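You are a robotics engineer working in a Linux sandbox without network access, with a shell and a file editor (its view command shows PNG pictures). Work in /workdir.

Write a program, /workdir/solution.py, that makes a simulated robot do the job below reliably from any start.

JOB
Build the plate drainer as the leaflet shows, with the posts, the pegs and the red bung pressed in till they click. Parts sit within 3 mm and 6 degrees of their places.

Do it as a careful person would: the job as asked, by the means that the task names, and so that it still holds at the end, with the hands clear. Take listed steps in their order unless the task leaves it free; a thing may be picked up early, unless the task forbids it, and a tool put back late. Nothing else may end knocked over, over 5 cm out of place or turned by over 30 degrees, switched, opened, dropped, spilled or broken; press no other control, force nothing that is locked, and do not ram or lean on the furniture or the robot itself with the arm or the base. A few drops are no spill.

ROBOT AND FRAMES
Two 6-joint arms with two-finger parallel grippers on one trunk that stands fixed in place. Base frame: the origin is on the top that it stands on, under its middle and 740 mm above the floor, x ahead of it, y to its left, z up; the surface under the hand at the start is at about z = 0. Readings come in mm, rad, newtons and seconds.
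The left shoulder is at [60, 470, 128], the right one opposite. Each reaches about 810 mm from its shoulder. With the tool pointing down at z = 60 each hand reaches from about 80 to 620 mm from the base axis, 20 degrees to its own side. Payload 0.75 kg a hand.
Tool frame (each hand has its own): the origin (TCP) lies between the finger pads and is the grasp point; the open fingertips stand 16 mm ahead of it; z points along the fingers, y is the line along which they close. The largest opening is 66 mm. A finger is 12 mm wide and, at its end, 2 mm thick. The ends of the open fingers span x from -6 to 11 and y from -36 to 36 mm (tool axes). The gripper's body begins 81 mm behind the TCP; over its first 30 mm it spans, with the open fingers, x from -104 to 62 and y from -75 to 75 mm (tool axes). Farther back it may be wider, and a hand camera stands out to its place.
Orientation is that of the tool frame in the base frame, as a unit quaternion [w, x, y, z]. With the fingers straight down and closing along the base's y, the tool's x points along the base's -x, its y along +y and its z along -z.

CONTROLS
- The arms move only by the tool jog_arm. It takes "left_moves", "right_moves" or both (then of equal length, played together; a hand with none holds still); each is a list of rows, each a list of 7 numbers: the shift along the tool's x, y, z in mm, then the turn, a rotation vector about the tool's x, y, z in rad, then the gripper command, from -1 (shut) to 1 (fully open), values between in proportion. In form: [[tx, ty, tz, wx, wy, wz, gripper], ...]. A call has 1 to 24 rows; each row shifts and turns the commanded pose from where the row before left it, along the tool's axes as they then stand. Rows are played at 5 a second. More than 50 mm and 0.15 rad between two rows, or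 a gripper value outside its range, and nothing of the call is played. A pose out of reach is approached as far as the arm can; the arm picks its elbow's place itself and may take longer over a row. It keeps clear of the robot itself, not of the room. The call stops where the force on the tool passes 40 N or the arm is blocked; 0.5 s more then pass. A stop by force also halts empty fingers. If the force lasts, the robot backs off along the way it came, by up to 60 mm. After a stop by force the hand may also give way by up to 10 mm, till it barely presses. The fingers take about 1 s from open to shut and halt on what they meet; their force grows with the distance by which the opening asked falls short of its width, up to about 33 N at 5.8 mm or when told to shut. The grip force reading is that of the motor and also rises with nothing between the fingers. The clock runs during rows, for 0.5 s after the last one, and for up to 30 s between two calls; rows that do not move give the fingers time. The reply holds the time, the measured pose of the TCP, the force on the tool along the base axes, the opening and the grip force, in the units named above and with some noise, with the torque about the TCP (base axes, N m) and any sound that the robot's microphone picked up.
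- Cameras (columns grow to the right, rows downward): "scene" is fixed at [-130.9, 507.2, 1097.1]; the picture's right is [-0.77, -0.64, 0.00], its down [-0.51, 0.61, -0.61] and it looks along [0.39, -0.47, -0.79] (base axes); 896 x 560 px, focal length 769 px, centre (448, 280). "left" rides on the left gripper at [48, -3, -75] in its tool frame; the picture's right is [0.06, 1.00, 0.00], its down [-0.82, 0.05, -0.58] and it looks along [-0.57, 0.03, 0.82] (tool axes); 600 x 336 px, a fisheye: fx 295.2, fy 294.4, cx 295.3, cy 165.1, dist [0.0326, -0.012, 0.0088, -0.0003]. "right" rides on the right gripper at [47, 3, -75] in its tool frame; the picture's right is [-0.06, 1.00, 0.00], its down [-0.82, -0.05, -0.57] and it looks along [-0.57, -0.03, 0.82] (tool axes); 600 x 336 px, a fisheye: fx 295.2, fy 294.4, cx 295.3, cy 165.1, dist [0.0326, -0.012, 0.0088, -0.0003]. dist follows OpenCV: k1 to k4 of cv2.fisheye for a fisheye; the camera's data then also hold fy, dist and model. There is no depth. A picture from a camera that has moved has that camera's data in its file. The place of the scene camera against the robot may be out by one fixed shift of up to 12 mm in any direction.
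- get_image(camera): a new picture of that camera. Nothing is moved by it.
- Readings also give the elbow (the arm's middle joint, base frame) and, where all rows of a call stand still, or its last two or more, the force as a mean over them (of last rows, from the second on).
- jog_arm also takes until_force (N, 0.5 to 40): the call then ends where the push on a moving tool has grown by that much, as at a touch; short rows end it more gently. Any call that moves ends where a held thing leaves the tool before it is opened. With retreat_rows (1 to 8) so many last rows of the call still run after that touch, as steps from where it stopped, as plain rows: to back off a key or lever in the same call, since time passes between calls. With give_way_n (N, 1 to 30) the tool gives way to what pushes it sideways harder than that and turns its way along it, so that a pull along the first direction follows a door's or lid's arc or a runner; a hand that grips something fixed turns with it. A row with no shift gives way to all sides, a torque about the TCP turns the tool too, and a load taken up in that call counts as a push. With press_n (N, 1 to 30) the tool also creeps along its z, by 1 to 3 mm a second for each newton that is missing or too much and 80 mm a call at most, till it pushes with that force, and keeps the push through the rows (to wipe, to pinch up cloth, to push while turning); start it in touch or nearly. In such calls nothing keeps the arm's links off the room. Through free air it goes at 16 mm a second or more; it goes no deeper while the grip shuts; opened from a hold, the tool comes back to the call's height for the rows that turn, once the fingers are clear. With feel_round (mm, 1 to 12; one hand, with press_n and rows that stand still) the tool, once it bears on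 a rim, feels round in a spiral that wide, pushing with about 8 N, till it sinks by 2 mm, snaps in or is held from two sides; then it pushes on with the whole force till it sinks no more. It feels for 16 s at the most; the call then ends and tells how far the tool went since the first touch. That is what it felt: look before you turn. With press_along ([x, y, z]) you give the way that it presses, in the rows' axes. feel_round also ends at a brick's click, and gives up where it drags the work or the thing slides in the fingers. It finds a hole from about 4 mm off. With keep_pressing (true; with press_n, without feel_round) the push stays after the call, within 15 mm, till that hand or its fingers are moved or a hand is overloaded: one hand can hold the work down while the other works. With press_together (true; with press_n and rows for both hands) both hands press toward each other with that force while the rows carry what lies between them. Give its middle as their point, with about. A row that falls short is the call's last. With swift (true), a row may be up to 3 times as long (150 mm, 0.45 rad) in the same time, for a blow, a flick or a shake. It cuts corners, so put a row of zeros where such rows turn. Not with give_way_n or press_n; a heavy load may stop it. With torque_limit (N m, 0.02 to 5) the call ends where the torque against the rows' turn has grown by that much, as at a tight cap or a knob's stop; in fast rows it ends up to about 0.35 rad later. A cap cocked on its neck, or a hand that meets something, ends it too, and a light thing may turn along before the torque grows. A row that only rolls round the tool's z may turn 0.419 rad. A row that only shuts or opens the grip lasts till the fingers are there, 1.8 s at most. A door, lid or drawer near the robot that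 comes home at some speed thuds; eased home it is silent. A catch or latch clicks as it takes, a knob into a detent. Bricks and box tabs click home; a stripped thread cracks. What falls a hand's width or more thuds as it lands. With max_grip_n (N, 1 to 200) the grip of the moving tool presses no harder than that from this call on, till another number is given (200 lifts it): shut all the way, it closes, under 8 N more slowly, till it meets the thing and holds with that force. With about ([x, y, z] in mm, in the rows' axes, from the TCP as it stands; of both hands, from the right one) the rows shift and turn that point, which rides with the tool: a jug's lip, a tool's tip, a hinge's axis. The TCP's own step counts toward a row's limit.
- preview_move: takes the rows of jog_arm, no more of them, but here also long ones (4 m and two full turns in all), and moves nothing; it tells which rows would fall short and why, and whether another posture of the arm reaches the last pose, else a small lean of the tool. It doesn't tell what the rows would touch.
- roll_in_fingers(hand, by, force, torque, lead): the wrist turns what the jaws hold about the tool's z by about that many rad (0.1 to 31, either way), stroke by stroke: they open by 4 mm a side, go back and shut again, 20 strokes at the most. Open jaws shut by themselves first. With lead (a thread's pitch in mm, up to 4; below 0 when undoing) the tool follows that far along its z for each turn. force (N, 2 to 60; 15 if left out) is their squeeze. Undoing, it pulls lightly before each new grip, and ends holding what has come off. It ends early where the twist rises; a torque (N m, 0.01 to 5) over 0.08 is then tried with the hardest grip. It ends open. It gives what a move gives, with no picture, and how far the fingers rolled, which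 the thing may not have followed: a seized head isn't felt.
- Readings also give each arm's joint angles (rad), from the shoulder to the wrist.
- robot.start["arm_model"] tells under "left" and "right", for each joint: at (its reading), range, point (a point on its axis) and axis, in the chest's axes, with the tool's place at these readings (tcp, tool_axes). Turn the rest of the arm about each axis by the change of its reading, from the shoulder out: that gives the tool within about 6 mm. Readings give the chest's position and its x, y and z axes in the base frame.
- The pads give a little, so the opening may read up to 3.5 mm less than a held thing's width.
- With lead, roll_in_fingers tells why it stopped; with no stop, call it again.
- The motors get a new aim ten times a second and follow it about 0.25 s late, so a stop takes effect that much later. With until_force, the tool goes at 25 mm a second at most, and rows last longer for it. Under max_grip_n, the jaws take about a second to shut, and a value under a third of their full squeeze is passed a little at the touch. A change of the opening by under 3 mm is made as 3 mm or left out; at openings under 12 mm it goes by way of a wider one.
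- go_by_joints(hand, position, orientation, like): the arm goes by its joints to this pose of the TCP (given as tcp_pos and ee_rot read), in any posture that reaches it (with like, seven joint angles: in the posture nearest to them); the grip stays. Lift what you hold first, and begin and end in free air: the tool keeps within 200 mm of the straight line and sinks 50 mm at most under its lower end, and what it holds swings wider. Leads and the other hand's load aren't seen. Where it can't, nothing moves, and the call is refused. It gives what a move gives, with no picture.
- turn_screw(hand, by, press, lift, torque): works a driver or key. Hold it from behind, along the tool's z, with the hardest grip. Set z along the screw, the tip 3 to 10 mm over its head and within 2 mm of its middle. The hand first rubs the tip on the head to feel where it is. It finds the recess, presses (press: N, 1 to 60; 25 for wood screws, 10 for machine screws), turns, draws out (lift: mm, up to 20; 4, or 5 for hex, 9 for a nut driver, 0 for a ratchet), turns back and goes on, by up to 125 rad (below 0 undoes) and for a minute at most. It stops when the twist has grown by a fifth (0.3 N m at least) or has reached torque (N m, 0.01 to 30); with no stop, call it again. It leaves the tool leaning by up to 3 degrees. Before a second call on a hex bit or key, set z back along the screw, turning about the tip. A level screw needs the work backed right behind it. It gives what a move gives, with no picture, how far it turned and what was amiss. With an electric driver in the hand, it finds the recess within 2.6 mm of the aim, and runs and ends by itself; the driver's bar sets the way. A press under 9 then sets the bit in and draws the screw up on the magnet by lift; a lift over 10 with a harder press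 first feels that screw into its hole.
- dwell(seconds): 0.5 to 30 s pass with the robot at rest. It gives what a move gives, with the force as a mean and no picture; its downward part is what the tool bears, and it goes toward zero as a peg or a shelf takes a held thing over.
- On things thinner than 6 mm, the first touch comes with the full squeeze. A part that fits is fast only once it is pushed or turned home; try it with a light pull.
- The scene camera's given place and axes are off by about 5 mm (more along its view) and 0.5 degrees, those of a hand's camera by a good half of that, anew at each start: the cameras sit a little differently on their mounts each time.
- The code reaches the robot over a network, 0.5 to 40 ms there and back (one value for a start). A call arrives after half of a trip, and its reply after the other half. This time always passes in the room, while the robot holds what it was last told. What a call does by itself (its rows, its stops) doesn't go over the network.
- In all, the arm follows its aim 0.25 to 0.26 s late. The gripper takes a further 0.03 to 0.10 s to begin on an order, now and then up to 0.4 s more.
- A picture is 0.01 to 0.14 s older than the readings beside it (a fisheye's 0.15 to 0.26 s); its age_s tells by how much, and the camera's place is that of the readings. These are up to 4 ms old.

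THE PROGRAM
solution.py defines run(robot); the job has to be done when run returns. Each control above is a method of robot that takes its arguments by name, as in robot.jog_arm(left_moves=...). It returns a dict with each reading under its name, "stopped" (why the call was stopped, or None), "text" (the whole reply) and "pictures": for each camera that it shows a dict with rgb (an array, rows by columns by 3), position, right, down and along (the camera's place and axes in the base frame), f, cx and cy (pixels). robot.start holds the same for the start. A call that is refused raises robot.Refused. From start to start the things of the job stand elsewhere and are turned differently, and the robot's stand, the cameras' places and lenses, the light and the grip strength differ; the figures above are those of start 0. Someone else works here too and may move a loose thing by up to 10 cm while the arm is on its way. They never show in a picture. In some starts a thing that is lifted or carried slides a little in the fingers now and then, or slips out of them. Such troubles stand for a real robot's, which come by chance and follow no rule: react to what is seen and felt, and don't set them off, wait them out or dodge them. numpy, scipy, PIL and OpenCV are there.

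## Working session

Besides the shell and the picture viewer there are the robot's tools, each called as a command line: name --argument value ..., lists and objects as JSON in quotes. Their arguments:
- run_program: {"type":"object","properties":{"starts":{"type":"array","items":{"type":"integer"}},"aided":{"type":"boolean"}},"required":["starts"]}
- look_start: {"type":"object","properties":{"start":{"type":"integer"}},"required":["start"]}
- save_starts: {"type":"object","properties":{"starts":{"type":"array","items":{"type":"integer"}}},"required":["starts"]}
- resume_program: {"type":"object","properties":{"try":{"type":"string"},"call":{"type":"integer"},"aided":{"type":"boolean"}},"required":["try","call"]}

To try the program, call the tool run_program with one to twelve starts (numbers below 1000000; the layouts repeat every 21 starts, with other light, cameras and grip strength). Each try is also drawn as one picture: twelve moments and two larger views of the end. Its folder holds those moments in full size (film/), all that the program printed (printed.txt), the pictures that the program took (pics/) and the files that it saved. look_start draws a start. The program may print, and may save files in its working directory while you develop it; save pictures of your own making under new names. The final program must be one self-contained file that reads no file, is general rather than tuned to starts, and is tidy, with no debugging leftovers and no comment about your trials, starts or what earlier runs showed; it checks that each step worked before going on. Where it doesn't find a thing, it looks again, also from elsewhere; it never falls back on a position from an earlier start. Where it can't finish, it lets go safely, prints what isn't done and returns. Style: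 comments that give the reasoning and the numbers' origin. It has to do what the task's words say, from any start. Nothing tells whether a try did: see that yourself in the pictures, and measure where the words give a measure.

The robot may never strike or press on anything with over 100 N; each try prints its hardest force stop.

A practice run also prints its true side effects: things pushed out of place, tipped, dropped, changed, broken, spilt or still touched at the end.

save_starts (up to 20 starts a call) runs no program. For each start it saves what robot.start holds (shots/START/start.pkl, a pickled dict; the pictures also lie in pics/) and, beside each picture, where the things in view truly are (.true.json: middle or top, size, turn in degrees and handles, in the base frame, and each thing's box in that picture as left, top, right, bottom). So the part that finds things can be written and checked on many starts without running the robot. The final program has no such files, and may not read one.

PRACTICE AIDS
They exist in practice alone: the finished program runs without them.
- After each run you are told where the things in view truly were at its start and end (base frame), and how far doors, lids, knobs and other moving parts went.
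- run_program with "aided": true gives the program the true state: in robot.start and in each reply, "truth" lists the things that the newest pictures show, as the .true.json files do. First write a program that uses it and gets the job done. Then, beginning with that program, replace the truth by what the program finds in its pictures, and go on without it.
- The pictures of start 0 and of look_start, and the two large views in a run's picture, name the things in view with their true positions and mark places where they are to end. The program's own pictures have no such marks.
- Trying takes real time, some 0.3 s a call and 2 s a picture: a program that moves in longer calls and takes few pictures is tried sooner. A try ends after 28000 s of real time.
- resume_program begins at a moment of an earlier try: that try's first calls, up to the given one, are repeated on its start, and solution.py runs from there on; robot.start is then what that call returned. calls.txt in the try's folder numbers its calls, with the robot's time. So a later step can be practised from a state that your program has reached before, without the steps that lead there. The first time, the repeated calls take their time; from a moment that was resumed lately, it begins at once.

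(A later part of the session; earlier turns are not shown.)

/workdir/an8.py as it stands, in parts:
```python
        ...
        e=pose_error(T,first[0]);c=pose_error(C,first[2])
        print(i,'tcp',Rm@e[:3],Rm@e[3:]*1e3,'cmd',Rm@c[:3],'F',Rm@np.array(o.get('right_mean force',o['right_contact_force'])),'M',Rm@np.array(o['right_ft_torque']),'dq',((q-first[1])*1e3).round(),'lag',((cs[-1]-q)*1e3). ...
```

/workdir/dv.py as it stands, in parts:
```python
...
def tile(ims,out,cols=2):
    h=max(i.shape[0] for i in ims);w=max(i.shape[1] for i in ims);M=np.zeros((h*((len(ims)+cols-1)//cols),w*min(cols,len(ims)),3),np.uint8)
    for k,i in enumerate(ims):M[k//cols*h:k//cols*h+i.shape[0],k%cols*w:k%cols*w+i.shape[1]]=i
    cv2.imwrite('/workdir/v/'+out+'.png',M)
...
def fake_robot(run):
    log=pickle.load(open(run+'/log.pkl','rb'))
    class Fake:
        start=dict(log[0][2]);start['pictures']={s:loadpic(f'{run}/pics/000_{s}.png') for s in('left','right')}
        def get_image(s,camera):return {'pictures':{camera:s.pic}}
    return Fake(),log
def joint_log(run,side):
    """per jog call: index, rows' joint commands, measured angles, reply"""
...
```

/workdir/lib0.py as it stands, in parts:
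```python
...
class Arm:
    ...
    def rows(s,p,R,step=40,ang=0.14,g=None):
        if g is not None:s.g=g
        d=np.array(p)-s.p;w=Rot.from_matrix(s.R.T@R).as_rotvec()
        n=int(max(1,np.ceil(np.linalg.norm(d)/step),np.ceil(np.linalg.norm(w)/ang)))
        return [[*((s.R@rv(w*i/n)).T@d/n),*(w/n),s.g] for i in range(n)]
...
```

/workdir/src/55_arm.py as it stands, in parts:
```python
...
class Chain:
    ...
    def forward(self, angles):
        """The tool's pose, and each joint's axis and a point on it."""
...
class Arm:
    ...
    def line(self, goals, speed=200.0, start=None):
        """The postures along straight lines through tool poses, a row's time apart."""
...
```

run_program --starts '[0,14,43,21,22,35]' --aided true

```text
start 0: the program ran to its end; ended at 432 s after 323 calls; force stops 0; side effects: none; picture: runs/011_start0/film.png
truly, at the start (base frame, mm): drainer base middle [411.0, -190.0, 16.0], turned -86.0 degrees; plate hoop middle [358.0, 160.0, 52.0], turned -92.0 degrees; plate hoop middle [357.0, 130.0, 52.0], turned -92.0 degrees; plate hoop middle [356.0, 100.0, 52.0], turned -92.0 degrees; plate hoop middle [355.0, 70.0, 52.0], turned -92.0 degrees; plate hoop middle [354.0, 40.0, 52.0], turned -92.0 degrees; plate hoop middle [353.0, 10.0, 52.0], turned -92.0 degrees; spoon caddy middle [456.0, -456.0, 43.0], turned -56.0 degrees; caddy divider middle [359.0, 190.0, 81.0], turned -2.0 degrees; long rail middle [153.0, -71.0, 5.0], turned 76.0 degrees; short rail middle [383.0, 251.0, 5.0], turned -6.0 degrees; long rail middle [226.0, -340.0, 5.0], turned -90.0 degrees; short rail middle [476.0, 90.0, 5.0], turned -91.0 degrees; drain bung middle [625.0, 110.0, 13.0], turned -159.0 degrees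; corner post middle [279.0, -411.0, 60.0], turned -65.0 degrees; corner post middle [298.0, -452.0, 60.0], turned -65.0 degrees
truly, at the end (base frame, mm): drainer base middle [410.0, -191.0, 16.0], turned -86.0 degrees; plate hoop middle [358.0, 160.0, 52.0], turned -92.0 degrees; plate hoop middle [357.0, 130.0, 52.0], turned -92.0 degrees; plate hoop middle [356.0, 100.0, 52.0], turned -92.0 degrees; plate hoop middle [355.0, 70.0, 52.0], turned -92.0 degrees; plate hoop middle [354.0, 40.0, 52.0], turned -92.0 degrees; plate hoop middle [353.0, 10.0, 52.0], turned -92.0 degrees; spoon caddy middle [456.0, -456.0, 43.0], turned -56.0 degrees; caddy divider middle [359.0, 190.0, 81.0], turned -2.0 degrees; long rail middle [494.0, -185.0, 103.0], turned 94.0 degrees; short rail middle [383.0, 251.0, 5.0], turned -6.0 degrees; long rail middle [326.0, -197.0, 103.0], turned -86.0 degrees; short rail middle [476.0, 90.0, 5.0], turned -91.0 degrees; drain bung middle [625.0, 110.0, 13.0], turned -159.0 degrees; corner post middle [317.0, -63.0, 66.0], turned 81.0 degrees; corner post middle [504.0, -319.0, 66.0], turned 153.0 degrees
peg True True [0.1  0.42 0.01]
peg True True [0.18 0.22 0.01]
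post True True [0.11 0.3  0.  ]
post True True [ 0.06 -0.08  0.  ]
post True True [ 0.14 -0.31  0.  ]
post True True [ 0.1  -0.23  0.  ]
long rail False True [1.15 1.22 0.02]
long rail False True [0.39 0.92 0.01]
real time 631 from 13:39:30

start 14: the program ran to its end; ended at 527 s after 421 calls; force stops 0; side effects: none; picture: runs/011_start14/film.png
truly, at the start (base frame, mm): drainer base middle [419.0, -181.0, 16.0], turned -92.0 degrees; plate hoop middle [333.0, 195.0, 52.0], turned -89.0 degrees; plate hoop middle [333.0, 165.0, 52.0], turned -89.0 degrees; plate hoop middle [334.0, 135.0, 52.0], turned -89.0 degrees; plate hoop middle [335.0, 105.0, 52.0], turned -89.0 degrees; plate hoop middle [336.0, 75.0, 52.0], turned -89.0 degrees; plate hoop middle [336.0, 45.0, 52.0], turned -89.0 degrees; spoon caddy middle [509.0, -481.0, 43.0], turned -71.0 degrees; caddy divider middle [332.0, 225.0, 81.0], turned 1.0 degrees; long rail middle [166.0, -92.0, 5.0], turned -114.0 degrees; short rail middle [455.0, 87.0, 5.0], turned -90.0 degrees; long rail middle [181.0, -388.0, 5.0], turned -89.0 degrees; short rail middle [539.0, 151.0, 5.0], turned -112.0 degrees; drain bung middle [147.0, 142.0, 13.0], turned 5.0 degrees; corner post middle [366.0, -428.0, 60.0], turned -127.0 degrees; corner post middle [339.0, -463.0, 60.0], turned -127.0 degrees
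truly, at the end (base frame, mm): drainer base middle [419.0, -180.0, 16.0], turned -93.0 degrees; plate hoop middle [333.0, 195.0, 52.0], turned -89.0 degrees; plate hoop middle [333.0, 165.0, 52.0], turned -89.0 degrees; plate hoop middle [334.0, 135.0, 52.0], turned -89.0 degrees; plate hoop middle [335.0, 105.0, 52.0], turned -89.0 degrees; plate hoop middle [336.0, 75.0, 52.0], turned -89.0 degrees; plate hoop middle [336.0, 45.0, 52.0], turned -89.0 degrees; spoon caddy middle [509.0, -481.0, 43.0], turned -71.0 degrees; caddy divider middle [332.0, 225.0, 81.0], turned 1.0 degrees; long rail middle [503.0, -184.0, 103.0], turned -93.0 degrees; short rail middle [455.0, 87.0, 5.0], turned -90.0 degrees; long rail middle [336.0, -177.0, 103.0], turned -93.0 degrees; short rail middle [539.0, 151.0, 5.0], turned -112.0 degrees; drain bung middle [147.0, 142.0, 13.0], turned 5.0 degrees; corner post middle [342.0, -42.0, 66.0], turned 135.0 degrees; corner post middle [497.0, -318.0, 66.0], turned 148.0 degrees
the bung did not come between the fingers
peg True True [0.25 0.36 0.01]
peg True True [0.23 0.35 0.01]
post True True [ 0.15 -0.2   0.  ]
post True True [0.03 0.23 0.  ]
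post True True [ 0.13 -0.43  0.  ]
post True True [0.05 0.21 0.  ]
long rail False True [0.14 0.03 0.01]
long rail False True [0.34 0.99 0.01]
real time 782 from 13:39:14

start 43: the program ran to its end; ended at 389 s after 294 calls; force stops 0; side effects: none; picture: runs/011_start43/film.png
truly, at the start (base frame, mm): drainer base middle [404.0, -223.0, 16.0], turned -90.0 degrees; plate hoop middle [401.0, 131.0, 52.0], turned -110.0 degrees; plate hoop middle [391.0, 103.0, 52.0], turned -110.0 degrees; plate hoop middle [381.0, 75.0, 52.0], turned -110.0 degrees; plate hoop middle [370.0, 47.0, 52.0], turned -110.0 degrees; plate hoop middle [360.0, 19.0, 52.0], turned -110.0 degrees; plate hoop middle [350.0, -10.0, 52.0], turned -110.0 degrees; spoon caddy middle [451.0, -516.0, 43.0], turned -106.0 degrees; caddy divider middle [411.0, 160.0, 81.0], turned -20.0 degrees; long rail middle [135.0, -191.0, 5.0], turned 56.0 degrees; short rail middle [248.0, 49.0, 5.0], turned -95.0 degrees; long rail middle [316.0, -603.0, 5.0], turned -9.0 degrees; short rail middle [500.0, 77.0, 5.0], turned -88.0 degrees; drain bung middle [575.0, 170.0, 13.0], turned -70.0 degrees; corner post middle [206.0, -451.0, 60.0], turned -57.0 degrees; corner post middle [230.0, -489.0, 60.0], turned -57.0 degrees
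truly, at the end (base frame, mm): drainer base middle [403.0, -224.0, 16.0], turned -90.0 degrees; plate hoop middle [401.0, 131.0, 52.0], turned -110.0 degrees; plate hoop middle [391.0, 103.0, 52.0], turned -110.0 degrees; plate hoop middle [381.0, 75.0, 52.0], turned -110.0 degrees; plate hoop middle [370.0, 47.0, 52.0], turned -110.0 degrees; plate hoop middle [360.0, 19.0, 52.0], turned -110.0 degrees; plate hoop middle [350.0, -10.0, 52.0], turned -110.0 degrees; spoon caddy middle [451.0, -516.0, 43.0], turned -106.0 degrees; caddy divider middle [411.0, 160.0, 81.0], turned -20.0 degrees; long rail middle [487.0, -224.0, 103.0], turned -90.0 degrees; short rail middle [248.0, 49.0, 5.0], turned -95.0 degrees; long rail middle [316.0, -603.0, 5.0], turned -9.0 degrees; short rail middle [500.0, 77.0, 5.0], turned -88.0 degrees; drain bung middle [575.0, 170.0, 13.0], turned -70.0 degrees; corner post middle [229.0, -139.0, 8.0], turned -165.0 degrees; corner post middle [487.0, -358.0, 66.0], turned -59.0 degrees
peg True True [0.05 0.53 0.01]
peg True True [0.21 0.62 0.01]
post True True [ 0.1  -0.68  0.  ]
post False False [ 1.34 -1.95  0.11]
post True True [ 0.22 -1.31  0.01]
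post True True [ 0.12 -0.24  0.  ]
long rail False True [0.51 0.69 0.  ]
real time 552 from 13:39:13

start 21: the program ran to its end; ended at 441 s after 382 calls; force stops 0; side effects: none; picture: runs/011_start21/film.png
truly, at the start (base frame, mm): drainer base middle [411.0, -190.0, 16.0], turned -86.0 degrees; plate hoop middle [358.0, 160.0, 52.0], turned -92.0 degrees; plate hoop middle [357.0, 130.0, 52.0], turned -92.0 degrees; plate hoop middle [356.0, 100.0, 52.0], turned -92.0 degrees; plate hoop middle [355.0, 70.0, 52.0], turned -92.0 degrees; plate hoop middle [354.0, 40.0, 52.0], turned -92.0 degrees; plate hoop middle [353.0, 10.0, 52.0], turned -92.0 degrees; spoon caddy middle [456.0, -456.0, 43.0], turned -56.0 degrees; caddy divider middle [359.0, 190.0, 81.0], turned -2.0 degrees; long rail middle [153.0, -71.0, 5.0], turned 76.0 degrees; short rail middle [383.0, 251.0, 5.0], turned -6.0 degrees; long rail middle [226.0, -340.0, 5.0], turned -90.0 degrees; short rail middle [476.0, 90.0, 5.0], turned -91.0 degrees; drain bung middle [625.0, 110.0, 13.0], turned -159.0 degrees; corner post middle [279.0, -411.0, 60.0], turned -65.0 degrees; corner post middle [298.0, -452.0, 60.0], turned -65.0 degrees
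truly, at the end (base frame, mm): drainer base middle [411.0, -190.0, 16.0], turned -86.0 degrees; plate hoop middle [413.0, -224.0, 56.0], turned -86.0 degrees; plate hoop middle [411.0, -197.0, 56.0], turned -86.0 degrees; plate hoop middle [409.0, -173.0, 56.0], turned -86.0 degrees; plate hoop middle [408.0, -147.0, 56.0], turned -86.0 degrees; plate hoop middle [406.0, -121.0, 56.0], turned -86.0 degrees; plate hoop middle [404.0, -95.0, 56.0], turned -86.0 degrees; spoon caddy middle [384.0, -283.0, 51.0], turned -86.0 degrees; caddy divider middle [359.0, 188.0, 81.0], turned -2.0 degrees; long rail middle [153.0, -71.0, 5.0], turned 76.0 degrees; short rail middle [383.0, 251.0, 5.0], turned -6.0 degrees; long rail middle [226.0, -340.0, 5.0], turned -90.0 degrees; short rail middle [476.0, 90.0, 5.0], turned -91.0 degrees; drain bung middle [625.0, 110.0, 13.0], turned -159.0 degrees; corner post middle [279.0, -411.0, 60.0], turned -65.0 degrees; corner post middle [298.0, -452.0, 60.0], turned -65.0 degrees
hoop False True [0.16 0.84 0.01]
hoop False True [0.56 1.03 0.01]
hoop False True [1.12 1.29 0.01]
hoop False True [0.28 1.77 0.01]
hoop False True [0.53 0.03 0.03]
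hoop False True [ 0.4  -0.07  0.  ]
caddy False True [0.75 2.27 0.01]
real time 673 from 13:39:12

start 22: the program ran to its end; ended at 347 s after 270 calls; force stops 0; side effects: none; picture: runs/011_start22/film.png
truly, at the start (base frame, mm): drainer base middle [404.0, -223.0, 16.0], turned -90.0 degrees; plate hoop middle [401.0, 131.0, 52.0], turned -110.0 degrees; plate hoop middle [391.0, 103.0, 52.0], turned -110.0 degrees; plate hoop middle [381.0, 75.0, 52.0], turned -110.0 degrees; plate hoop middle [370.0, 47.0, 52.0], turned -110.0 degrees; plate hoop middle [360.0, 19.0, 52.0], turned -110.0 degrees; plate hoop middle [350.0, -10.0, 52.0], turned -110.0 degrees; spoon caddy middle [451.0, -516.0, 43.0], turned -106.0 degrees; caddy divider middle [411.0, 160.0, 81.0], turned -20.0 degrees; long rail middle [135.0, -191.0, 5.0], turned 56.0 degrees; short rail middle [248.0, 49.0, 5.0], turned -95.0 degrees; long rail middle [316.0, -603.0, 5.0], turned -9.0 degrees; short rail middle [500.0, 77.0, 5.0], turned -88.0 degrees; drain bung middle [575.0, 170.0, 13.0], turned -70.0 degrees; corner post middle [206.0, -451.0, 60.0], turned -57.0 degrees; corner post middle [230.0, -489.0, 60.0], turned -57.0 degrees
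truly, at the end (base frame, mm): drainer base middle [404.0, -223.0, 16.0], turned -90.0 degrees; plate hoop middle [413.0, -255.0, 48.0], turned -93.0 degrees; plate hoop middle [404.0, -229.0, 56.0], turned -90.0 degrees; plate hoop middle [404.0, -205.0, 56.0], turned -90.0 degrees; plate hoop middle [404.0, -179.0, 56.0], turned -90.0 degrees; plate hoop middle [404.0, -153.0, 56.0], turned -90.0 degrees; plate hoop middle [404.0, -127.0, 56.0], turned 90.0 degrees; spoon caddy middle [372.0, -314.0, 51.0], turned -90.0 degrees; caddy divider middle [411.0, 160.0, 81.0], turned -20.0 degrees; long rail middle [135.0, -191.0, 5.0], turned 56.0 degrees; short rail middle [248.0, 49.0, 5.0], turned -95.0 degrees; long rail middle [316.0, -603.0, 5.0], turned -9.0 degrees; short rail middle [500.0, 77.0, 5.0], turned -88.0 degrees; drain bung middle [575.0, 170.0, 13.0], turned -70.0 degrees; corner post middle [206.0, -451.0, 60.0], turned -57.0 degrees; corner post middle [230.0, -489.0, 60.0], turned -57.0 degrees
hoop False True [1.46 0.45 0.02]
hoop False True [ 0.66 -0.25  0.  ]
hoop False True [ 0.19 -0.34  0.  ]
hoop False True [0.38 0.59 0.01]
hoop False True [0.34 0.46 0.  ]
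hoop False False [0. 0. 0.]
caddy False True [0.67 2.12 0.  ]
real time 485 from 13:39:32

start 35: the program ran to its end; ended at 420 s after 362 calls; force stops 0; side effects: pr cup is still touched; picture: runs/011_start35/film.png
truly, at the start (base frame, mm): drainer base middle [419.0, -181.0, 16.0], turned -92.0 degrees; plate hoop middle [333.0, 195.0, 52.0], turned -89.0 degrees; plate hoop middle [334.0, 165.0, 52.0], turned -89.0 degrees; plate hoop middle [334.0, 135.0, 52.0], turned -89.0 degrees; plate hoop middle [335.0, 105.0, 52.0], turned -89.0 degrees; plate hoop middle [336.0, 75.0, 52.0], turned -89.0 degrees; plate hoop middle [336.0, 45.0, 52.0], turned -89.0 degrees; spoon caddy middle [509.0, -481.0, 43.0], turned -71.0 degrees; caddy divider middle [332.0, 225.0, 81.0], turned 1.0 degrees; long rail middle [166.0, -92.0, 5.0], turned -114.0 degrees; short rail middle [455.0, 87.0, 5.0], turned -90.0 degrees; long rail middle [181.0, -388.0, 5.0], turned -89.0 degrees; short rail middle [540.0, 151.0, 5.0], turned -112.0 degrees; drain bung middle [147.0, 142.0, 13.0], turned 5.0 degrees; corner post middle [366.0, -428.0, 60.0], turned -127.0 degrees; corner post middle [339.0, -464.0, 60.0], turned -127.0 degrees
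truly, at the end (base frame, mm): drainer base middle [419.0, -181.0, 16.0], turned -92.0 degrees; plate hoop middle [417.0, -213.0, 56.0], turned -92.0 degrees; plate hoop middle [429.0, -183.0, 61.0], turned -99.0 degrees; plate hoop middle [390.0, -181.0, 23.0], turned -78.0 degrees; plate hoop middle [421.0, -135.0, 56.0], turned -92.0 degrees; plate hoop middle [422.0, -113.0, 56.0], turned -92.0 degrees; plate hoop middle [423.0, -87.0, 56.0], turned -93.0 degrees; spoon caddy middle [380.0, -274.0, 68.0], turned -93.0 degrees; caddy divider middle [332.0, 225.0, 81.0], turned 1.0 degrees; long rail middle [166.0, -92.0, 5.0], turned -114.0 degrees; short rail middle [455.0, 87.0, 5.0], turned -90.0 degrees; long rail middle [181.0, -388.0, 5.0], turned -89.0 degrees; short rail middle [540.0, 151.0, 5.0], turned -112.0 degrees; drain bung middle [147.0, 142.0, 13.0], turned 5.0 degrees; corner post middle [366.0, -428.0, 60.0], turned -127.0 degrees; corner post middle [339.0, -464.0, 60.0], turned -127.0 degrees
hoop False True [ 0.42 -0.07  0.01]
hoop False True [0.27 0.7  0.03]
hoop False True [0.22 0.51 0.01]
hoop False False [0. 0. 0.]
hoop False False [0. 0. 0.]
hoop False True [ 0.36 -0.52  0.03]
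left)
  File "solution.py", line 1669, in g
    r=f(B,*a,**k)
  File "solution.py", line 1566, in fit
    raise Trouble(f"the {kind.name} does not go in")
<run_path>.Trouble: the caddy does not go in

real time 620 from 13:39:14
```

```bash
cd /workdir && sec(){ awk -v k=$2 '/^==/{c++} c==k' runs/$1/trace.txt | cut -c1-150; }; echo; sec 011_start14 1; echo; sec 011_start0 2; echo; sec 011_start43 5
```

```text
== bung
> pick right bung grasp[1]  #24 t=38.0
> reach_for right bung grasp[1]  #24 t=38.0
   [26] r bung n=56 s=0.73 [0.6 2.3 1.8] [0.2 0.1 0. ] 
   [28] r bung n=57 s=0.71 [-1.8 -0.5  0.7] [0.1 0.  0. ] 
< reach_for [ 1.89 -0.17  6.61 -0.    0.    0.  ]
!  pick the bung did not come between the fingers
   [39] r block n=447 s=0.68 [0.8 1.1 0.2] [ 0.3 -0.2 -0.1] 

== peg
> pick right peg grasp[0]  #26 t=39.8
> reach_for right peg grasp[0]  #26 t=39.8
   [28] r block n=276 s=0.67 [-1.2  0.9 -0.2] [-0.  -0.   0.1] 
   [28] r peg n=87 s=0.66 [0.1 0.2 0.1] [ 0.1 -0.  -0. ] 
< reach_for [-0.82  0.24 -0.21  0.   -0.   -0.  ]
> fit right peg peg #34 t=55.5
   [36] r base n=389 s=0.83 [ 0.1  0.3 -0.1] [-0.  0. -0.] 
   [36] r peg n=48 s=0.48 [0.5 0.3 0.9] [ 0.1 -0.5  0. ] 
   [37] l base n=632 s=0.56 [0.9 0.2 1.9] [ 0.1 -0.2  0.1] 
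   [37] l peg n=70 s=0.74 [ 0.2 -0.3  0.7] [0.  0.1 0. ] 
   [39] r base n=380 s=0.83 [-0.3  0.   0.1] [-0.  0. -0.] 
   [39] r peg n=49 s=0.42 [0.1 0.  0. ] [ 0.  -0.1  0. ] 
> lower right peg  18 #40 t=64.2
    40 [ 0.1 -0.6  9.2] F [2.3 0.9 3.8] gap 11.1 lag [  5   5   5 -10  -2   8] 
    41 [-0.3 -0.7  7.3] F [1.3 0.9 2.8] gap 11.1 lag [  6   6   3 -10  -2   8] 
    42 [ 0.2 -0.1  5.3] F [1.6 0.  2.9] gap 11.1 lag [  7   7   4 -10  -2   9] 
    43 [-0.2 -0.4  1.3] F [0.8 0.4 4.1] gap 11.1 lag [  7   8   2 -10  -3  10] 
    44 [ 0.  -0.  -1.8] F [1.1 0.4 3.6] gap 11.1 lag [  7   8   1 -10  -1  12] 
    45 [ 1.   0.7 -4.1] F [0.4 0.3 4.2] gap 11.1 lag [ 4  6  5 -5  0  9] 
< lower True
> press right 33 13 #47 t=71.1
    47 [ 0.1 -0.1 -2.7 -0.1  0.2 -0. ] F [1.3 0.4 9.6] gap 11.1 lag [ 3 15 11 -7 -3  4] 
    48 [-0.1  0.  -7.9 -0.3  0.3  0.1] F [ 3.6  1.8 12.7] gap 11.1 lag [ 2 18 12 -8  5  3] heard: snap
    49 [-0.1 -0.1 -7.8 -0.3  0.4  0.1] F [-1.2 -1.   0. ] gap 11.1 lag [ 2 -4  5 -3  0  3] 
< press True
< fit True
> inspect peg peg #52 t=77.2
   [52] l base n=601 s=0.56 [-0.   0.1 -0.1] [ 0. -0.  0.] 
   [52] l peg n=78 s=0.82 [0.2 0.1 0.2] [-0.6  0.4 -0. ] 
   [53] r base n=425 s=0.83 [ 0.  -0.   0.3] [-0.   0.  -0.1] 
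   [53] r peg n=87 s=0.53 [-0.4 -0.1  0.3] [-0.2  0.3  0. ] 
< inspect (True, (np.float64(0.10427569714599526), np.float64(0.42299984255282297), np.float64(0.011118482144084852)))

== post
> pick right post grasp[0]  #136 t=179.3
> reach_for right post grasp[0]  #136 t=179.3
   [138] r block n=299 s=0.64 [ 0.3 -1.6 -0.6] [-0.1 -0.   0.4] 
   [138] r post n=82 s=0.58 [ 0.  -0.1  0. ] [-0. -0. -0.] 
< reach_for [ 0.79  0.3   0.43  0.   -0.   -0.  ]
> fit right post post #144 t=192.1
   [146] r base n=224 s=0.74 [-0.  -0.2 -0.3] [-0.   0.  -0.1] 
   [146] r post n=74 s=0.50 [-17.7  -1.5  -3.9] [-0.9 14.9 -0. ] 
   [147] l base n=759 s=0.54 [-0.2  0.  -0.5] [-0.  0. -0.] 
   [147] l post n=75 s=0.45 [-0.1 -0.1 -0.3] [-0.1 -0.  -0. ] 
   [149] r base n=248 s=0.74 [0.2 0.8 0.1] [ 0.1 -0.   0. ] 
   [149] r post n=74 s=0.29 [ 0.1 -0.  -0.1] [-0.   0.1 -0. ] REJECTED
> lower right post  18 #150 t=201.6
    150 [ 0.5 -0.2 10.5] F [0.  0.5 4.1] gap 14.5 lag [ 2 -2 14  0 -6 -2] 
    151 [ 0.3 -0.3  7.5] F [0.8 1.4 3.4] gap 14.5 lag [ 4  3  7 -4  1 -4] 
    152 [-0.1 -0.3  4. ] F [ -3.8 -10.1  -1.7] gap 14.5 lag [ 2 -4  3 -1 -3  7] 
    153 [-1.   1.4  0.8] F [ 6.4 11.5 -0.1] gap 14.5 lag [ -3 -30  15  -2  -6   6] 
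    154 [ 0.3  0.4 -0.2] F [ 5.2 10.2 -0.1] gap 14.5 lag [ -4 -29  17  -3  -9   1] 
    155 [ 0.2 -0.2 -3.6] F [0.2 1.7 2.8] gap 14.5 lag [-4 -1 13  2 -4 -6] 
< lower True
> press right 33 13 #157 t=208.1
    157 [-0.3 -1.1 -5.3 -0.5  0.3  0. ] F [0.2 1.  3.3] gap 14.5 lag [-4 -1 13  6 -5  1] 
    158 [ -1.1  -2.8 -11.6  -0.7   0.8  -0.5] F [1.  0.4 3.6] gap 14.5 lag [ 0  2 10  8 -6 -3] 
    159 [ -0.6  -2.6 -12.7  -0.6   0.8  -0.6] F [-1.5 -2.9 11.5] gap 14.5 lag [  3   9  19  10 -16  -3] 
    160 [ -9.5   5.1 -17.    0.2   1.1   0.7] F [-2.3  1.4 14.4] gap 14.5 lag [-15  15  20   2  -8  -1] 
    161 [  3.1  -2.2 -17.1  -0.4   0.1  -0.3] F [0.4 1.2 0.9] gap 14.5 lag [  0 -10  10  -1  -3   0] 
< press False
< fit False
> inspect post post #164 t=216.3
   [164] l base n=733 s=0.52 [0.  0.1 0.1] [ 0.  -0.   0.1] 
   [164] l post n=73 s=0.39 [ 0.3 -1.   0.2] [-0.   0.6 -0. ] REJECTED
   [165] r base n=466 s=0.68 [-0.1 -0.6 -0.7] [-0.1  0.1 -0.1] 
   [165] r post n=77 s=0.25 [-0.5 -0.6 -5.1] [ 4.  -2.5  0. ] REJECTED
< inspect (False, (np.float64(0.0), np.float64(0.0), np.float64(0.0)))
> press_home right post #167 t=222.9
> reach_for right post grasp[5]  #167 t=222.9
   [169] r base n=403 s=0.71 [-1.6 -3.5 -1.2] [-0.2  0.2 -0.1] 
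   [169] r post n=48 s=0.49 [-2.3 -0.  -2.4] [-0.3 -6.4 -0. ] 
   [171] r base n=407 s=0.67 [2.3 4.  0.4] [ 0.1 -0.1  0.1] 
   [171] r post n=81 s=0.20 [-0.2 -1.6 -1.3] [-0.3 -0.  -0. ] REJECTED
< reach_for [-0.04  0.09  1.29 -0.    0.   -0.01]
> press right 36 16 #177 t=232.4
    177 [-0.7 -1.1 -6.7 -0.6  0.4 -0.1] F [-0.9 -1.1  2.1] gap 0.0 lag [ 1 -2 10  4 -3  0] 
    178 [ -2.5  -1.3 -12.5  -0.8   1.   -0.3] F [0.5 0.7 3.3] gap 0.0 lag [ 1 -1 12  0 -6 -2] 
    179 [ -2.8  -1.1 -18.9  -0.8   1.   -0.1] F [0.7 0.7 3.1] gap 0.0 lag [ 1  1 10  0 -2 -1] 
< press False
< press_home False
> inspect post post #182 t=238.7
   [182] l base n=0 s=0.00 [0. 0. 0.] [0. 0. 0.] REJECTED
   [182] l post n=0 s=0.00 [0. 0. 0.] [0. 0. 0.] REJECTED
   [183] r base n=391 s=0.67 [-0.3 -0.9 -0.3] [-0.  0. -0.] 
   [183] r post n=82 s=0.22 [0.9 1.5 1.1] [ 0.3 -0.2  0.1] REJECTED
< inspect (False, (np.float64(1.344270871063577), np.float64(-1.9655455119123424), np.float64(0.11376524623253631)))
> press_home right post #184 t=238.7
> reach_for right post grasp[5]  #184 t=238.7
   [186] r base n=190 s=0.82 [-1.4  1.  -0.1] [-0.   0.   0.4] 
   [186] r post n=81 s=0.24 [ 0.6  0.3 -1. ] [-0.1  0.2 -0. ] REJECTED
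< reach_for [ 0.54 -0.38 -0.2  -0.    0.   -0.  ]
> press right 36 16 #192 t=250.5
    192 [-0.4 -0.1  0.3 -0.   0.1 -0. ] F [ 0.3  0.2 -1.7] gap 0.0 lag [  3 -14   8   1  -7   2] 
    193 [-0.9  0.5 -1.2  0.2  0.2 -0.1] F [2.1 3.6 2.3] gap 0.0 lag [ 3 -3  9  0 -2  1] 
    194 [-1.6 -0.2 -5.2 -0.3  0.5 -0. ] F [0.4 0.6 3.4] gap 0.0 lag [ 2  1 12  2 -4  1] 
    195 [ -2.1  -0.9 -11.9  -0.8   0.8  -0.1] F [0.9 0.8 3.2] gap 0.0 lag [ 2  1 12  3 -4  0] 
    196 [ -2.8  -1.7 -18.4  -1.2   1.   -0. ] F [0.4 0.6 3.3] gap 0.0 lag [ 1  1 14  3 -9  1] 
< press False
< press_home False
> inspect post post #199 t=258.7
   [199] l base n=0 s=0.00 [0. 0. 0.] [0. 0. 0.] REJECTED
   [199] l post n=0 s=0.00 [0. 0. 0.] [0. 0. 0.] REJECTED
   [200] r base n=208 s=0.82 [ 0.3 -0.6 -0.2] [-0.  -0.  -0.3] 
   [200] r post n=81 s=0.23 [ 0.5 -0.2 -1.1] [ 0.2 -0.1  0. ] REJECTED
< inspect (False, (np.float64(1.3445794563712958), np.float64(-1.954866218357612), np.float64(0.11370689171802452)))
```

```bash
cd /workdir && python3 ov.py runs/011_start43 c=150,0,450,336 w=360 146 147 149 164 runs/011_start14 28; cat > jl.py <<'E'
from dv import *
run,side,a,b=sys.argv[1],sys.argv[2],int(sys.argv[3]),int(sys.argv[4])
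rob,log=fake_robot(run);A=Arm(rob,side)
for i,cs,q,o,k in joint_log(run,side):
    if a<=i<=b:print(i,len(cs),np.array(o[side+'_tcp_pos']),'q',q,'lag',((cs[-1]-q)*1e3).round(),'F',o[side+'_contact_force'],o[side+'_finger_gap'],o['stopped'] or '')
E
python3 jl.py runs/011_start14 right 24 38
```

```text
24 2 [ 286.4 -366.8  273.3] q [ 0.4  -0.39  1.81  0.03  1.67  0.  ] lag [ 12.   6. -16.  -8.  11.   8.] F [2.2, 1.2, 0.0] 23.2 
25 17 [131.2 134.3  77.4] q [ 1.46  0.86  0.73 -0.01  1.34  0.1 ] lag [ -6.   9. -22.  12.   4.   1.] F [-2.9, -14.0, -0.6] 23.2 
27 2 [145.2 136.1  90.4] q [1.42 0.86 0.69 0.02 1.36 0.08] lag [ -1. -16. -14.  11.   0.  -8.] F [-0.9, -4.6, -4.6] 23.2 
29 4 [141.3 145.3  43.4] q [1.44 0.92 0.72 0.01 1.26 0.09] lag [ 1.  8. -4. 12. -2. -7.] F [0.4, 0.8, 3.2] 23.2 
30 2 [141.1 149.7  35. ] q [1.44 0.95 0.71 0.02 1.25 0.08] lag [-3. -0. -3. 14. -3. -5.] F [-3.3, -17.7, -2.2] 23.2 
31 2 [141.2 146.4  25.5] q [1.43 0.95 0.73 0.02 1.23 0.09] lag [ -3.  -0. -12.  11.   5.  -1.] F [1.6, 9.6, 2.4] 23.2 
32 2 [142.8 149.6  34.9] q [1.43 0.96 0.69 0.01 1.26 0.09] lag [ -2.  -7.   8.  15. -13.  -8.] F [-2.0, -10.8, -0.4] 23.2 
33 2 [141.9 148.   23.8] q [1.43 0.96 0.72 0.02 1.23 0.09] lag [ -2. -31.   7.  18.  -5. -10.] F [2.3, 22.1, -0.6] 23.2 
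34 2 [141.2 148.   24.3] q [1.43 0.96 0.72 0.02 1.23 0.09] lag [ -2. -30.   7.  14.  -7.  -9.] F [-0.4, 1.4, -0.6] 19.8 
35 2 [140.9 148.2  26.9] q [1.43 0.95 0.72 0.02 1.23 0.08] lag [ -2. -27.  10.  12. -11.  -2.] F [-0.2, -4.8, -2.7] 22.6 
36 5 [139.  136.5  86.4] q [1.43 0.85 0.73 0.02 1.33 0.08] lag [  1. -23. -13.  12.  10.  -5.] F [1.3, 9.8, -1.9] 22.6 
37 24 [ 403.4 -364.5  194.5] q [ 0.32  0.    1.68 -0.05  1.46  2.06] lag [  3. -11.   6. -13.   4.  11.] F [8.8, 3.0, 1.6] 22.6 
38 4 [ 378.  -423.3  180.3] q [ 0.18 -0.07  1.81 -0.06  1.47  2.33] lag [  1. -11.   1. -13.   9.   9.] F [8.0, 2.4, 0.5] 22.6 
```

View /workdir/v/a.png

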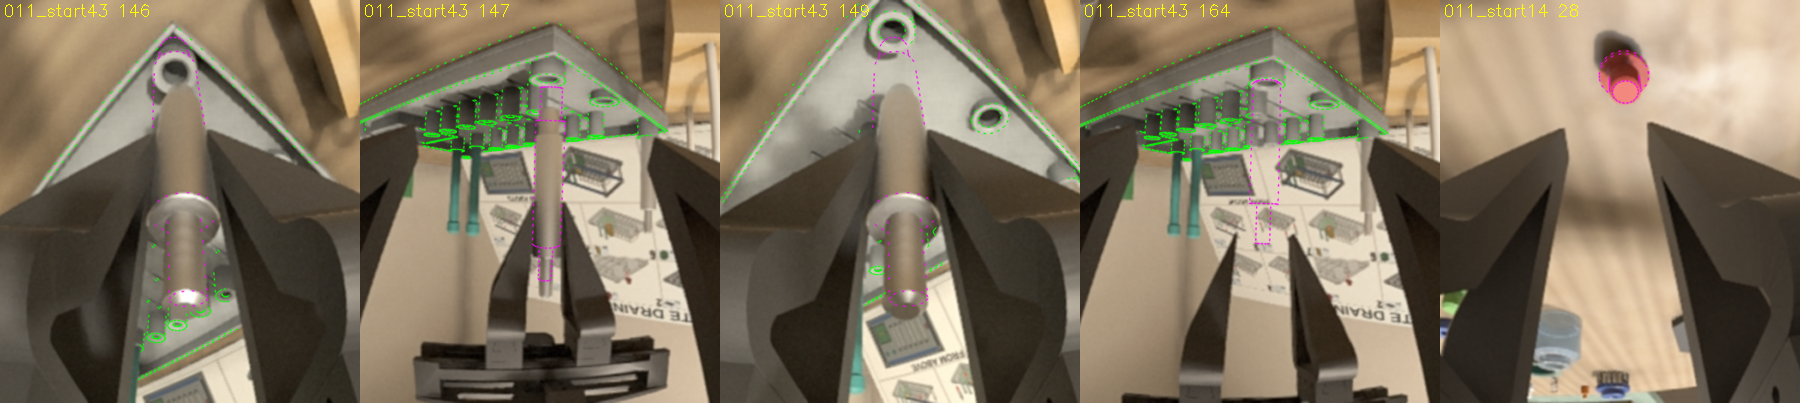

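```bash
cd /workdir && sec(){ awk -v k=$2 '/^==/{c++} c==k' runs/$1/trace.txt | cut -c1-130; }; sec 011_start22 6; sec 011_start35 4; sec 011_start35 7 | head -42
```

```text
== hoop
> pick right hoop grasp[6]  #214 t=267.6
> reach_for right hoop grasp[6]  #214 t=267.6
   [216] r stand n=244 s=0.63 [-0.1  0.7 -0.2] [-0.   0.  -0.2] 
   [216] r hoop n=89 s=0.61 [ 0.1 -0.2 -0.2] [-0.   0.   0.1] 
< reach_for [ 0.02  0.18  0.78  0.    0.   -0.  ]
> fit right hoop hoop #222 t=279.2
   [224] r base n=273 s=0.77 [0.1 0.3 0.2] [0. 0. 0.] 
   [224] r hoop n=83 s=0.46 [-14.7  -7.3  -3.8] [-1.3  5.4  1.7] 
   [225] l base n=750 s=0.56 [-0.6 -0.8 -1.3] [-0.1  0.1 -0.1] 
   [225] l hoop n=131 s=0.31 [ 0.5 -0.7  0.3] [-0.   0.1  0.1] REJECTED
   [227] r base n=272 s=0.70 [ 1.1  0.6 -0.3] [ 0.1 -0.1  0. ] 
   [227] r hoop n=83 s=0.43 [0.3 0.1 0. ] [ 0.1 -0.1 -0.1] 
> lower right hoop  24 #228 t=290.4
    228 [ 1.8 -1.2 10.4  1.8 -1.3  9.8] F [ 1.1 -0.7  3.2] gap 3.7 lag [-3  8 -4 -5  0  4] 
    229 [-0.1 -2.1  7.6 -0.1 -1.6  7.8] F [1.4 0.2 2.7] gap 3.7 lag [ 4 11 -5 -3 -2  5] 
    230 [-2.   0.2  3.2 -2.   0.   4.2] F [-3.4  0.3  1.3] gap 3.7 lag [  2   6  -1   1  -9 -10] 
    231 [1.5 0.7 6.1 1.5 0.3 5.4] F [ 5.5  1.6 -2.4] gap 3.7 lag [ -2 -14   4   3 -11  -8] 
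    232 [1.4 0.9 4.9 1.4 0.7 4.2] F [0.  0.5 3.2] gap 3.7 lag [ -3  11   6   2 -10  -5] 
    233 [-1.1 -0.9 -0.4 -1.1 -0.2  0.2] F [1.7 0.1 3.3] gap 3.7 lag [-2  9  2  1 -7 -2] 
    234 [-1.2 -0.3  0.1 -1.2  0.2  0.7] F [-0.3 -0.1 -4.7] gap 3.7 lag [  2 -13  -8  -1  -5 -14] 
    235 [ 1.5  0.5 -1.   1.5  0.3 -2.3] F [0.9 0.1 2.9] gap 3.7 lag [ 0 12 -6  0  1 -2] 
    236 [-1.2  0.5 -4.4 -1.2  1.2 -3.6] F [-6.6 -0.5 -0.6] gap 3.7 lag [ -6  13 -14  -2   6  -7] 
< lower True
< fit False
> inspect hoop hoop #240 t=302.7
   [240] l base n=732 s=0.55 [-0.4 -0.6 -0.8] [-0.1  0.  -0.1] 
   [240] l hoop n=82 s=0.12 [ 0.5 -0.4  1.3] [ 0.6  0.7 -0.1] REJECTED
   [241] r base n=349 s=0.70 [ 0.1  0.3 -0.1] [ 0.  -0.   0.1] 
   [241] r hoop n=99 s=0.27 [-0.3  2.6 11.6] [-3.2 -1.9  0.8] REJECTED
< inspect (False, (np.float64(7.105441803929255e-14), np.float64(0.0), np.float64(0.0)))
   [244] r caddy n=154 s=0.71 [2.7 1.1 0.2] [ 0.1 -0.1  0.3] 
== hoop
> pick right hoop grasp[4]  #159 t=191.5
> reach_for right hoop grasp[4]  #159 t=191.5
   [161] r stand n=386 s=0.52 [-0.3  1.6  0.4] [ 0.   0.2 -0.2] 
   [161] r hoop n=96 s=0.38 [ 0.  -0.   0.2] [-0.   0.  -0.2] REJECTED
< reach_for [-0.56 -0.3   0.04  0.   -0.01 -0.  ]
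> fit right hoop hoop #167 t=203.0
   [169] r base n=277 s=0.71 [-0.3 -0.2  0. ] [-0.   0.1 -0. ] 
   [169] r hoop n=84 s=0.38 [-13.3   1.1  -0.1] [ 1.   7.1 -1.4] 
   [170] l base n=660 s=0.58 [ 0.2  0.1 -0.1] [ 0. -0.  0.] 
   [170] l hoop n=118 s=0.12 [ 0.3 -0.4 -0.6] [-0.1  0.1 -0.1] REJECTED
   [172] r base n=295 s=0.72 [ 0.4  0.2 -0.5] [ 0. -0.  0.] 
   [172] r hoop n=85 s=0.18 [-0.7  0.2  0.1] [ 0.1  0.5 -0.1] REJECTED
> lower right hoop  24 #173 t=212.1
    173 [-0.9 -0.5  9.8 -0.9 -0.6 10.1] F [1.3 0.4 1.8] gap 3.5 lag [-2  0 12 -2 -8 -1] 
    174 [-0.8 -1.6  6.5 -0.8 -1.2  6.9] F [1.  0.7 3.5] gap 3.5 lag [ -1   2  11   1 -10  -8] 
    175 [ 0.5 -1.1  4.9  0.5 -0.9  4.6] F [0.1 0.3 4. ] gap 3.5 lag [-2  4  6  4 -5 -8] 
    176 [0.8 1.6 4.3 0.8 1.1 3.9] F [-7.7 -4.2 -2.4] gap 3.5 lag [-1  4 -9 -1  4  2] 
    177 [-1.3 -0.8  0.1 -1.3 -0.2  0.7] F [1.9 1.7 3.4] gap 3.5 lag [-1  1  2 -8 -1  6] 
    178 [1.5 0.2 3.2 1.6 0.4 2.9] F [ 2.1  0.9 -5.5] gap 3.5 lag [  2 -20  -9  -7  -1  -3] 
    179 [-1.2  0.  -0.7 -1.2 -0.3 -0.7] F [1.5 0.6 3.3] gap 3.5 lag [ 2  4 -2 -7  2  5] 
< lower False
   [181] r base n=304 s=0.73 [-0.2  0.1  0.5] [-0.  0. -0.] 
   [181] r hoop n=86 s=0.38 [ 0.6 -3.  -0.1] [-1.4 -0.6 -0.2] 
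   [182] l base n=649 s=0.58 [ 0.3 -0.2 -0.5] [-0.  0. -0.] 
   [182] l hoop n=125 s=0.19 [ 0.4 -0.2 -0.3] [ 0.1  0.  -0.2] REJECTED
   [184] r base n=287 s=0.71 [-0.1 -0.1  0.1] [-0.  0. -0.] 
   [184] r hoop n=86 s=0.35 [ 0.1 -0.1  0. ] [-0.1 -0.1 -0.1] REJECTED
> lower right hoop  24 #185 t=221.3
    185 [1.1 0.3 9.4 1.2 0.7 9.3] F [0.8 0.2 4.1] gap 3.5 lag [-1  4  3 -5 -2  0] 
    186 [ 0.3 -1.2  6.8  0.3 -1.   6.7] F [ 0.5 -0.2  2.8] gap 3.5 lag [ 0  6  2 -2  0 -2] 
    187 [ 0.1 -0.8  5.2  0.2 -0.6  5.2] F [1.2 0.1 3.8] gap 3.5 lag [ 0  7  1 -1  0 -5] 
    188 [-0.2  0.1  2.2 -0.2 -0.2  2.4] F [-1.9 -0.7  0.1] gap 3.5 lag [ 3  3  3 -1 -2 -2] 
    189 [0.5 0.9 2.  0.5 0.6 1.9] F [ 6.7  2.8 -1.5] gap 3.5 lag [  3 -21   6  -3  -4   1] 
    190 [ 0.1  1.3 -1.8  0.1  0.9 -1.7] F [ 1.4 -0.4  3.1] gap 3.5 lag [ 3  0  8 -7 -5  8] 
    191 [-0.4 -1.2 -5.4 -0.4 -0.8 -5.3] F [2.5 0.4 3.5] gap 3.5 lag [  3  -1   4 -10  -2  12] 
< lower True
< fit False
> inspect hoop hoop #195 t=231.9
   [195] l base n=644 s=0.58 [ 0.1  0.  -0.2] [-0. -0. -0.] 
   [195] l hoop n=104 s=0.11 [ 0.9 -1.   0.2] [1.6 2.1 1.2] REJECTED
   [196] r base n=385 s=0.71 [-0.1 -0.1  0.1] [-0.  0.  0.] 
   [196] r hoop n=97 s=0.22 [ 1.2  2.7 -2.3] [-3.   2.2  1.3] REJECTED
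< inspect (False, (np.float64(1.2970126853090117e-16), np.float64(0.0), np.float64(0.0)))
== caddy
> pick right caddy grasp[0]  #277 t=337.6
> reach_for right caddy grasp[0]  #277 t=337.6
   [279] r caddy n=160 s=0.75 [-1.3  0.3 -0.3] [-0.1  0.  -0. ] 
< reach_for [ 0.35  0.41  0.98 -0.    0.   -0.  ]
> fit right caddy caddy #285 t=349.6
   [287] r base n=197 s=0.66 [-0.1 -0.5  0.2] [-0.   0.   0.1] 
   [287] r caddy n=154 s=0.76 [0.2 0.1 0.1] [-0.  -0.2 -0.2] 
   [288] l base n=434 s=0.58 [0.5 0.5 0.1] [ 0.  -0.  -0.1] 
   [288] l caddy n=98 s=0.70 [1.1 0.3 0.1] [ 0.1 -0.2  0.1] 
   [290] r base n=194 s=0.63 [-1.3 -2.1 -0.3] [-0.2  0.1  0.3] 
   [290] r caddy n=154 s=0.73 [ 0.1  0.1 -0. ] [ 0.  -0.1 -0. ] 
> lower right caddy  16 #291 t=358.9
    291 [ 0.2 -0.7 10.6 -0.1 -1.1 10.4] F [ 8.4  4.3 -0.7] gap 57.0 lag [  9   0 -28 -36  42  -9] 
    292 [-0.8 -0.   6.5 -0.1  0.8  6.7] F [-1.2  0.1  2.5] gap 57.0 lag [  9  20 -31 -39  45 -13] 
    293 [ 1.  -0.6  5.2  0.5 -1.3  4.9] F [-0.9 -0.6  1.9] gap 57.0 lag [ 10  22 -33 -43  49  -9] 
    294 [-0.1  1.   3.8 -0.2  0.8  3.6] F [ 0.7 -0.3  3. ] gap 57.0 lag [ 11  22 -33 -35  49  -6] 
    295 [-0.   0.3  2.2  0.   0.4  2.2] F [-1.3 -0.6  1.6] gap 57.0 lag [  6  20 -32 -35  48 -13] 
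    296 [0.  0.8 1.7 0.  0.8 2. ] F [0.6 0.5 2.5] gap 57.0 lag [  6  19 -27 -38  44 -11] 
    297 [ 0.3  0.6 -0.4  0.4  0.7 -0.2] F [-0.1  0.9  6.1] gap 57.0 lag [  6  19 -22 -44  39  -6] 
    298 [ 1.9  1.1 -0.3  1.9  1.2 -0.3] F [ 1.6  0.3 16.3] gap 57.0 lag [  7  22 -13 -46  33  -4] 
< lower False
   [300] r base n=164 s=0.70 [0.2 0.6 0.4] [ 0.  0. -0.] 
   [300] r caddy n=154 s=0.72 [ 0.4  0.  -0.1] [-0.1 -0.3 -0. ] 
   [301] l base n=387 s=0.61 [0.3 0.2 0.3] [ 0.  -0.  -0.1] 
   [301] l caddy n=136 s=0.60 [ 0.1 -0.5  0.6] [-0.1  0.1  0.1] 
   [303] r base n=191 s=0.74 [-0.4  0.4  0.7] [0.1 0.1 0. ] 
   [303] r caddy n=154 s=0.71 [ 0. -0. -0.] [-0. -0. -0.] 
> lower right caddy  16 #304 t=369.6
    304 [0.3 0.3 9.7 0.4 0.4 9.6] F [-1.2 -0.9  0.9] gap 57.0 lag [ 12  21 -29 -41  47  -7] 
    305 [ 0.5 -0.5  7.5  0.5 -0.5  7.5] F [0.  0.6 3.2] gap 57.0 lag [  8  20 -25 -41  43 -12] 
    306 [-0.9  1.1  4.  -1.1  0.8  4.2] F [2.  0.6 2.2] gap 57.0 lag [ 10  18 -26 -38  43 -10] 
    307 [-0.8  0.3  3.5 -0.8  0.3  3.6] F [0.4 0.9 2.1] gap 57.0 lag [  4  16 -24 -41  39  -9] 
    308 [0.5 0.4 2.3 0.5 0.4 2.4] F [-0.9  0.2  1.9] gap 57.0 lag [  5  17 -25 -39  43 -12] 
    309 [-0.8 -1.6  0.8 -0.9 -1.7  0.7] F [1.8 1.7 2.1] gap 57.0 lag [  9  19 -30 -40  52  -6] 
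    310 [ 0.3 -0.1  0.6  0.8  0.4  0.5] F [-1.8 -1.6 -0.7] gap 57.0 lag [  9  18 -40 -37  48 -13] 
    311 [ 0.3  0.6 -0.5  0.2  0.4 -0.6] F [1.6 1.1 8.5] gap 57.0 lag [  9  20 -25 -37  48 -17] 
< lower False
   [313] r base n=200 s=0.73 [ 0.5 -0.5  0.3] [-0.   0.  -0.1] 
   [313] r caddy n=155 s=0.72 [ 0.2 -0.  -0. ] [-0.  -0.2 -0. ] 
   [314] l base n=407 s=0.60 [-0.4  0.2  0. ] [ 0.  0. -0.] 
   [314] l caddy n=109 s=0.69 [0.1 0.1 0.1] [0.1 0.1 0.1] 
```

```bash
cd /workdir && grep -n "stopped\|heard\|left the" runs/011_start*/trace.txt | grep -v snap | cut -c1-200; cat > an9.py <<'E'
from dv import *
D={}
for run in sorted(glob.glob('runs/011_*')):
    rob,log=fake_robot(run);A=Arm(rob,'right');J=joint_log(run,'right');rows=[]
    for (i0,c0,q0,o0,k0),(i,c,q,o,k) in zip(J,J[1:]):
        T,ax,pt=A.chain.forward(q);out=T[:3,3]-100*T[:3,2]-pt;lev=(out[:,0]*ax[:,1]-out[:,1]*ax[:,0])/400
        rows.append(dict(i=i,q0=q0,q=q,c0=c0[-1],c=c[-1],cs=c,lev=lev,F=np.array(o['right_contact_force']),gap=o['right_finger_gap'],n=len(c),clock=o['clock']))
    D[run]=rows
pickle.dump(D,open('fr.pkl','wb'))
ims=[]
for run in('runs/011_start35','runs/011_start0','runs/011_start21'):
    R=D[run]
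    for j in range(6):
        im=np.full((230,300,3),255,np.uint8)
        for v in(-20,-10,0,10,20):cv2.line(im,(0,int(115-v*2.6)),(300,int(115-v*2.6)),(200,200,200) if v else (120,120,120))
        for r in R:
            d=r['q'][j]-r['q0'][j]
            if abs(d)<2e-3 or r['F'][2]>6.5:continue
            if r['n']>3:continue
            x=(r['lev'][j]+.5)/2.2 if j in(1,2,3,4) else r['i']/420
            cv2.circle(im,(int(x*300),int(115-(r['c'][j]-r['q'][j])*2600)),2,(0,0,255) if d>0 else (255,0,0),-1)
        cv2.putText(im,f'{run[9:]} j{j}',(3,14),0,.45,(0,0,0));ims.append(im)
tile(ims,'a',6)
E
python3 an9.py
```

```text
(no output)
```

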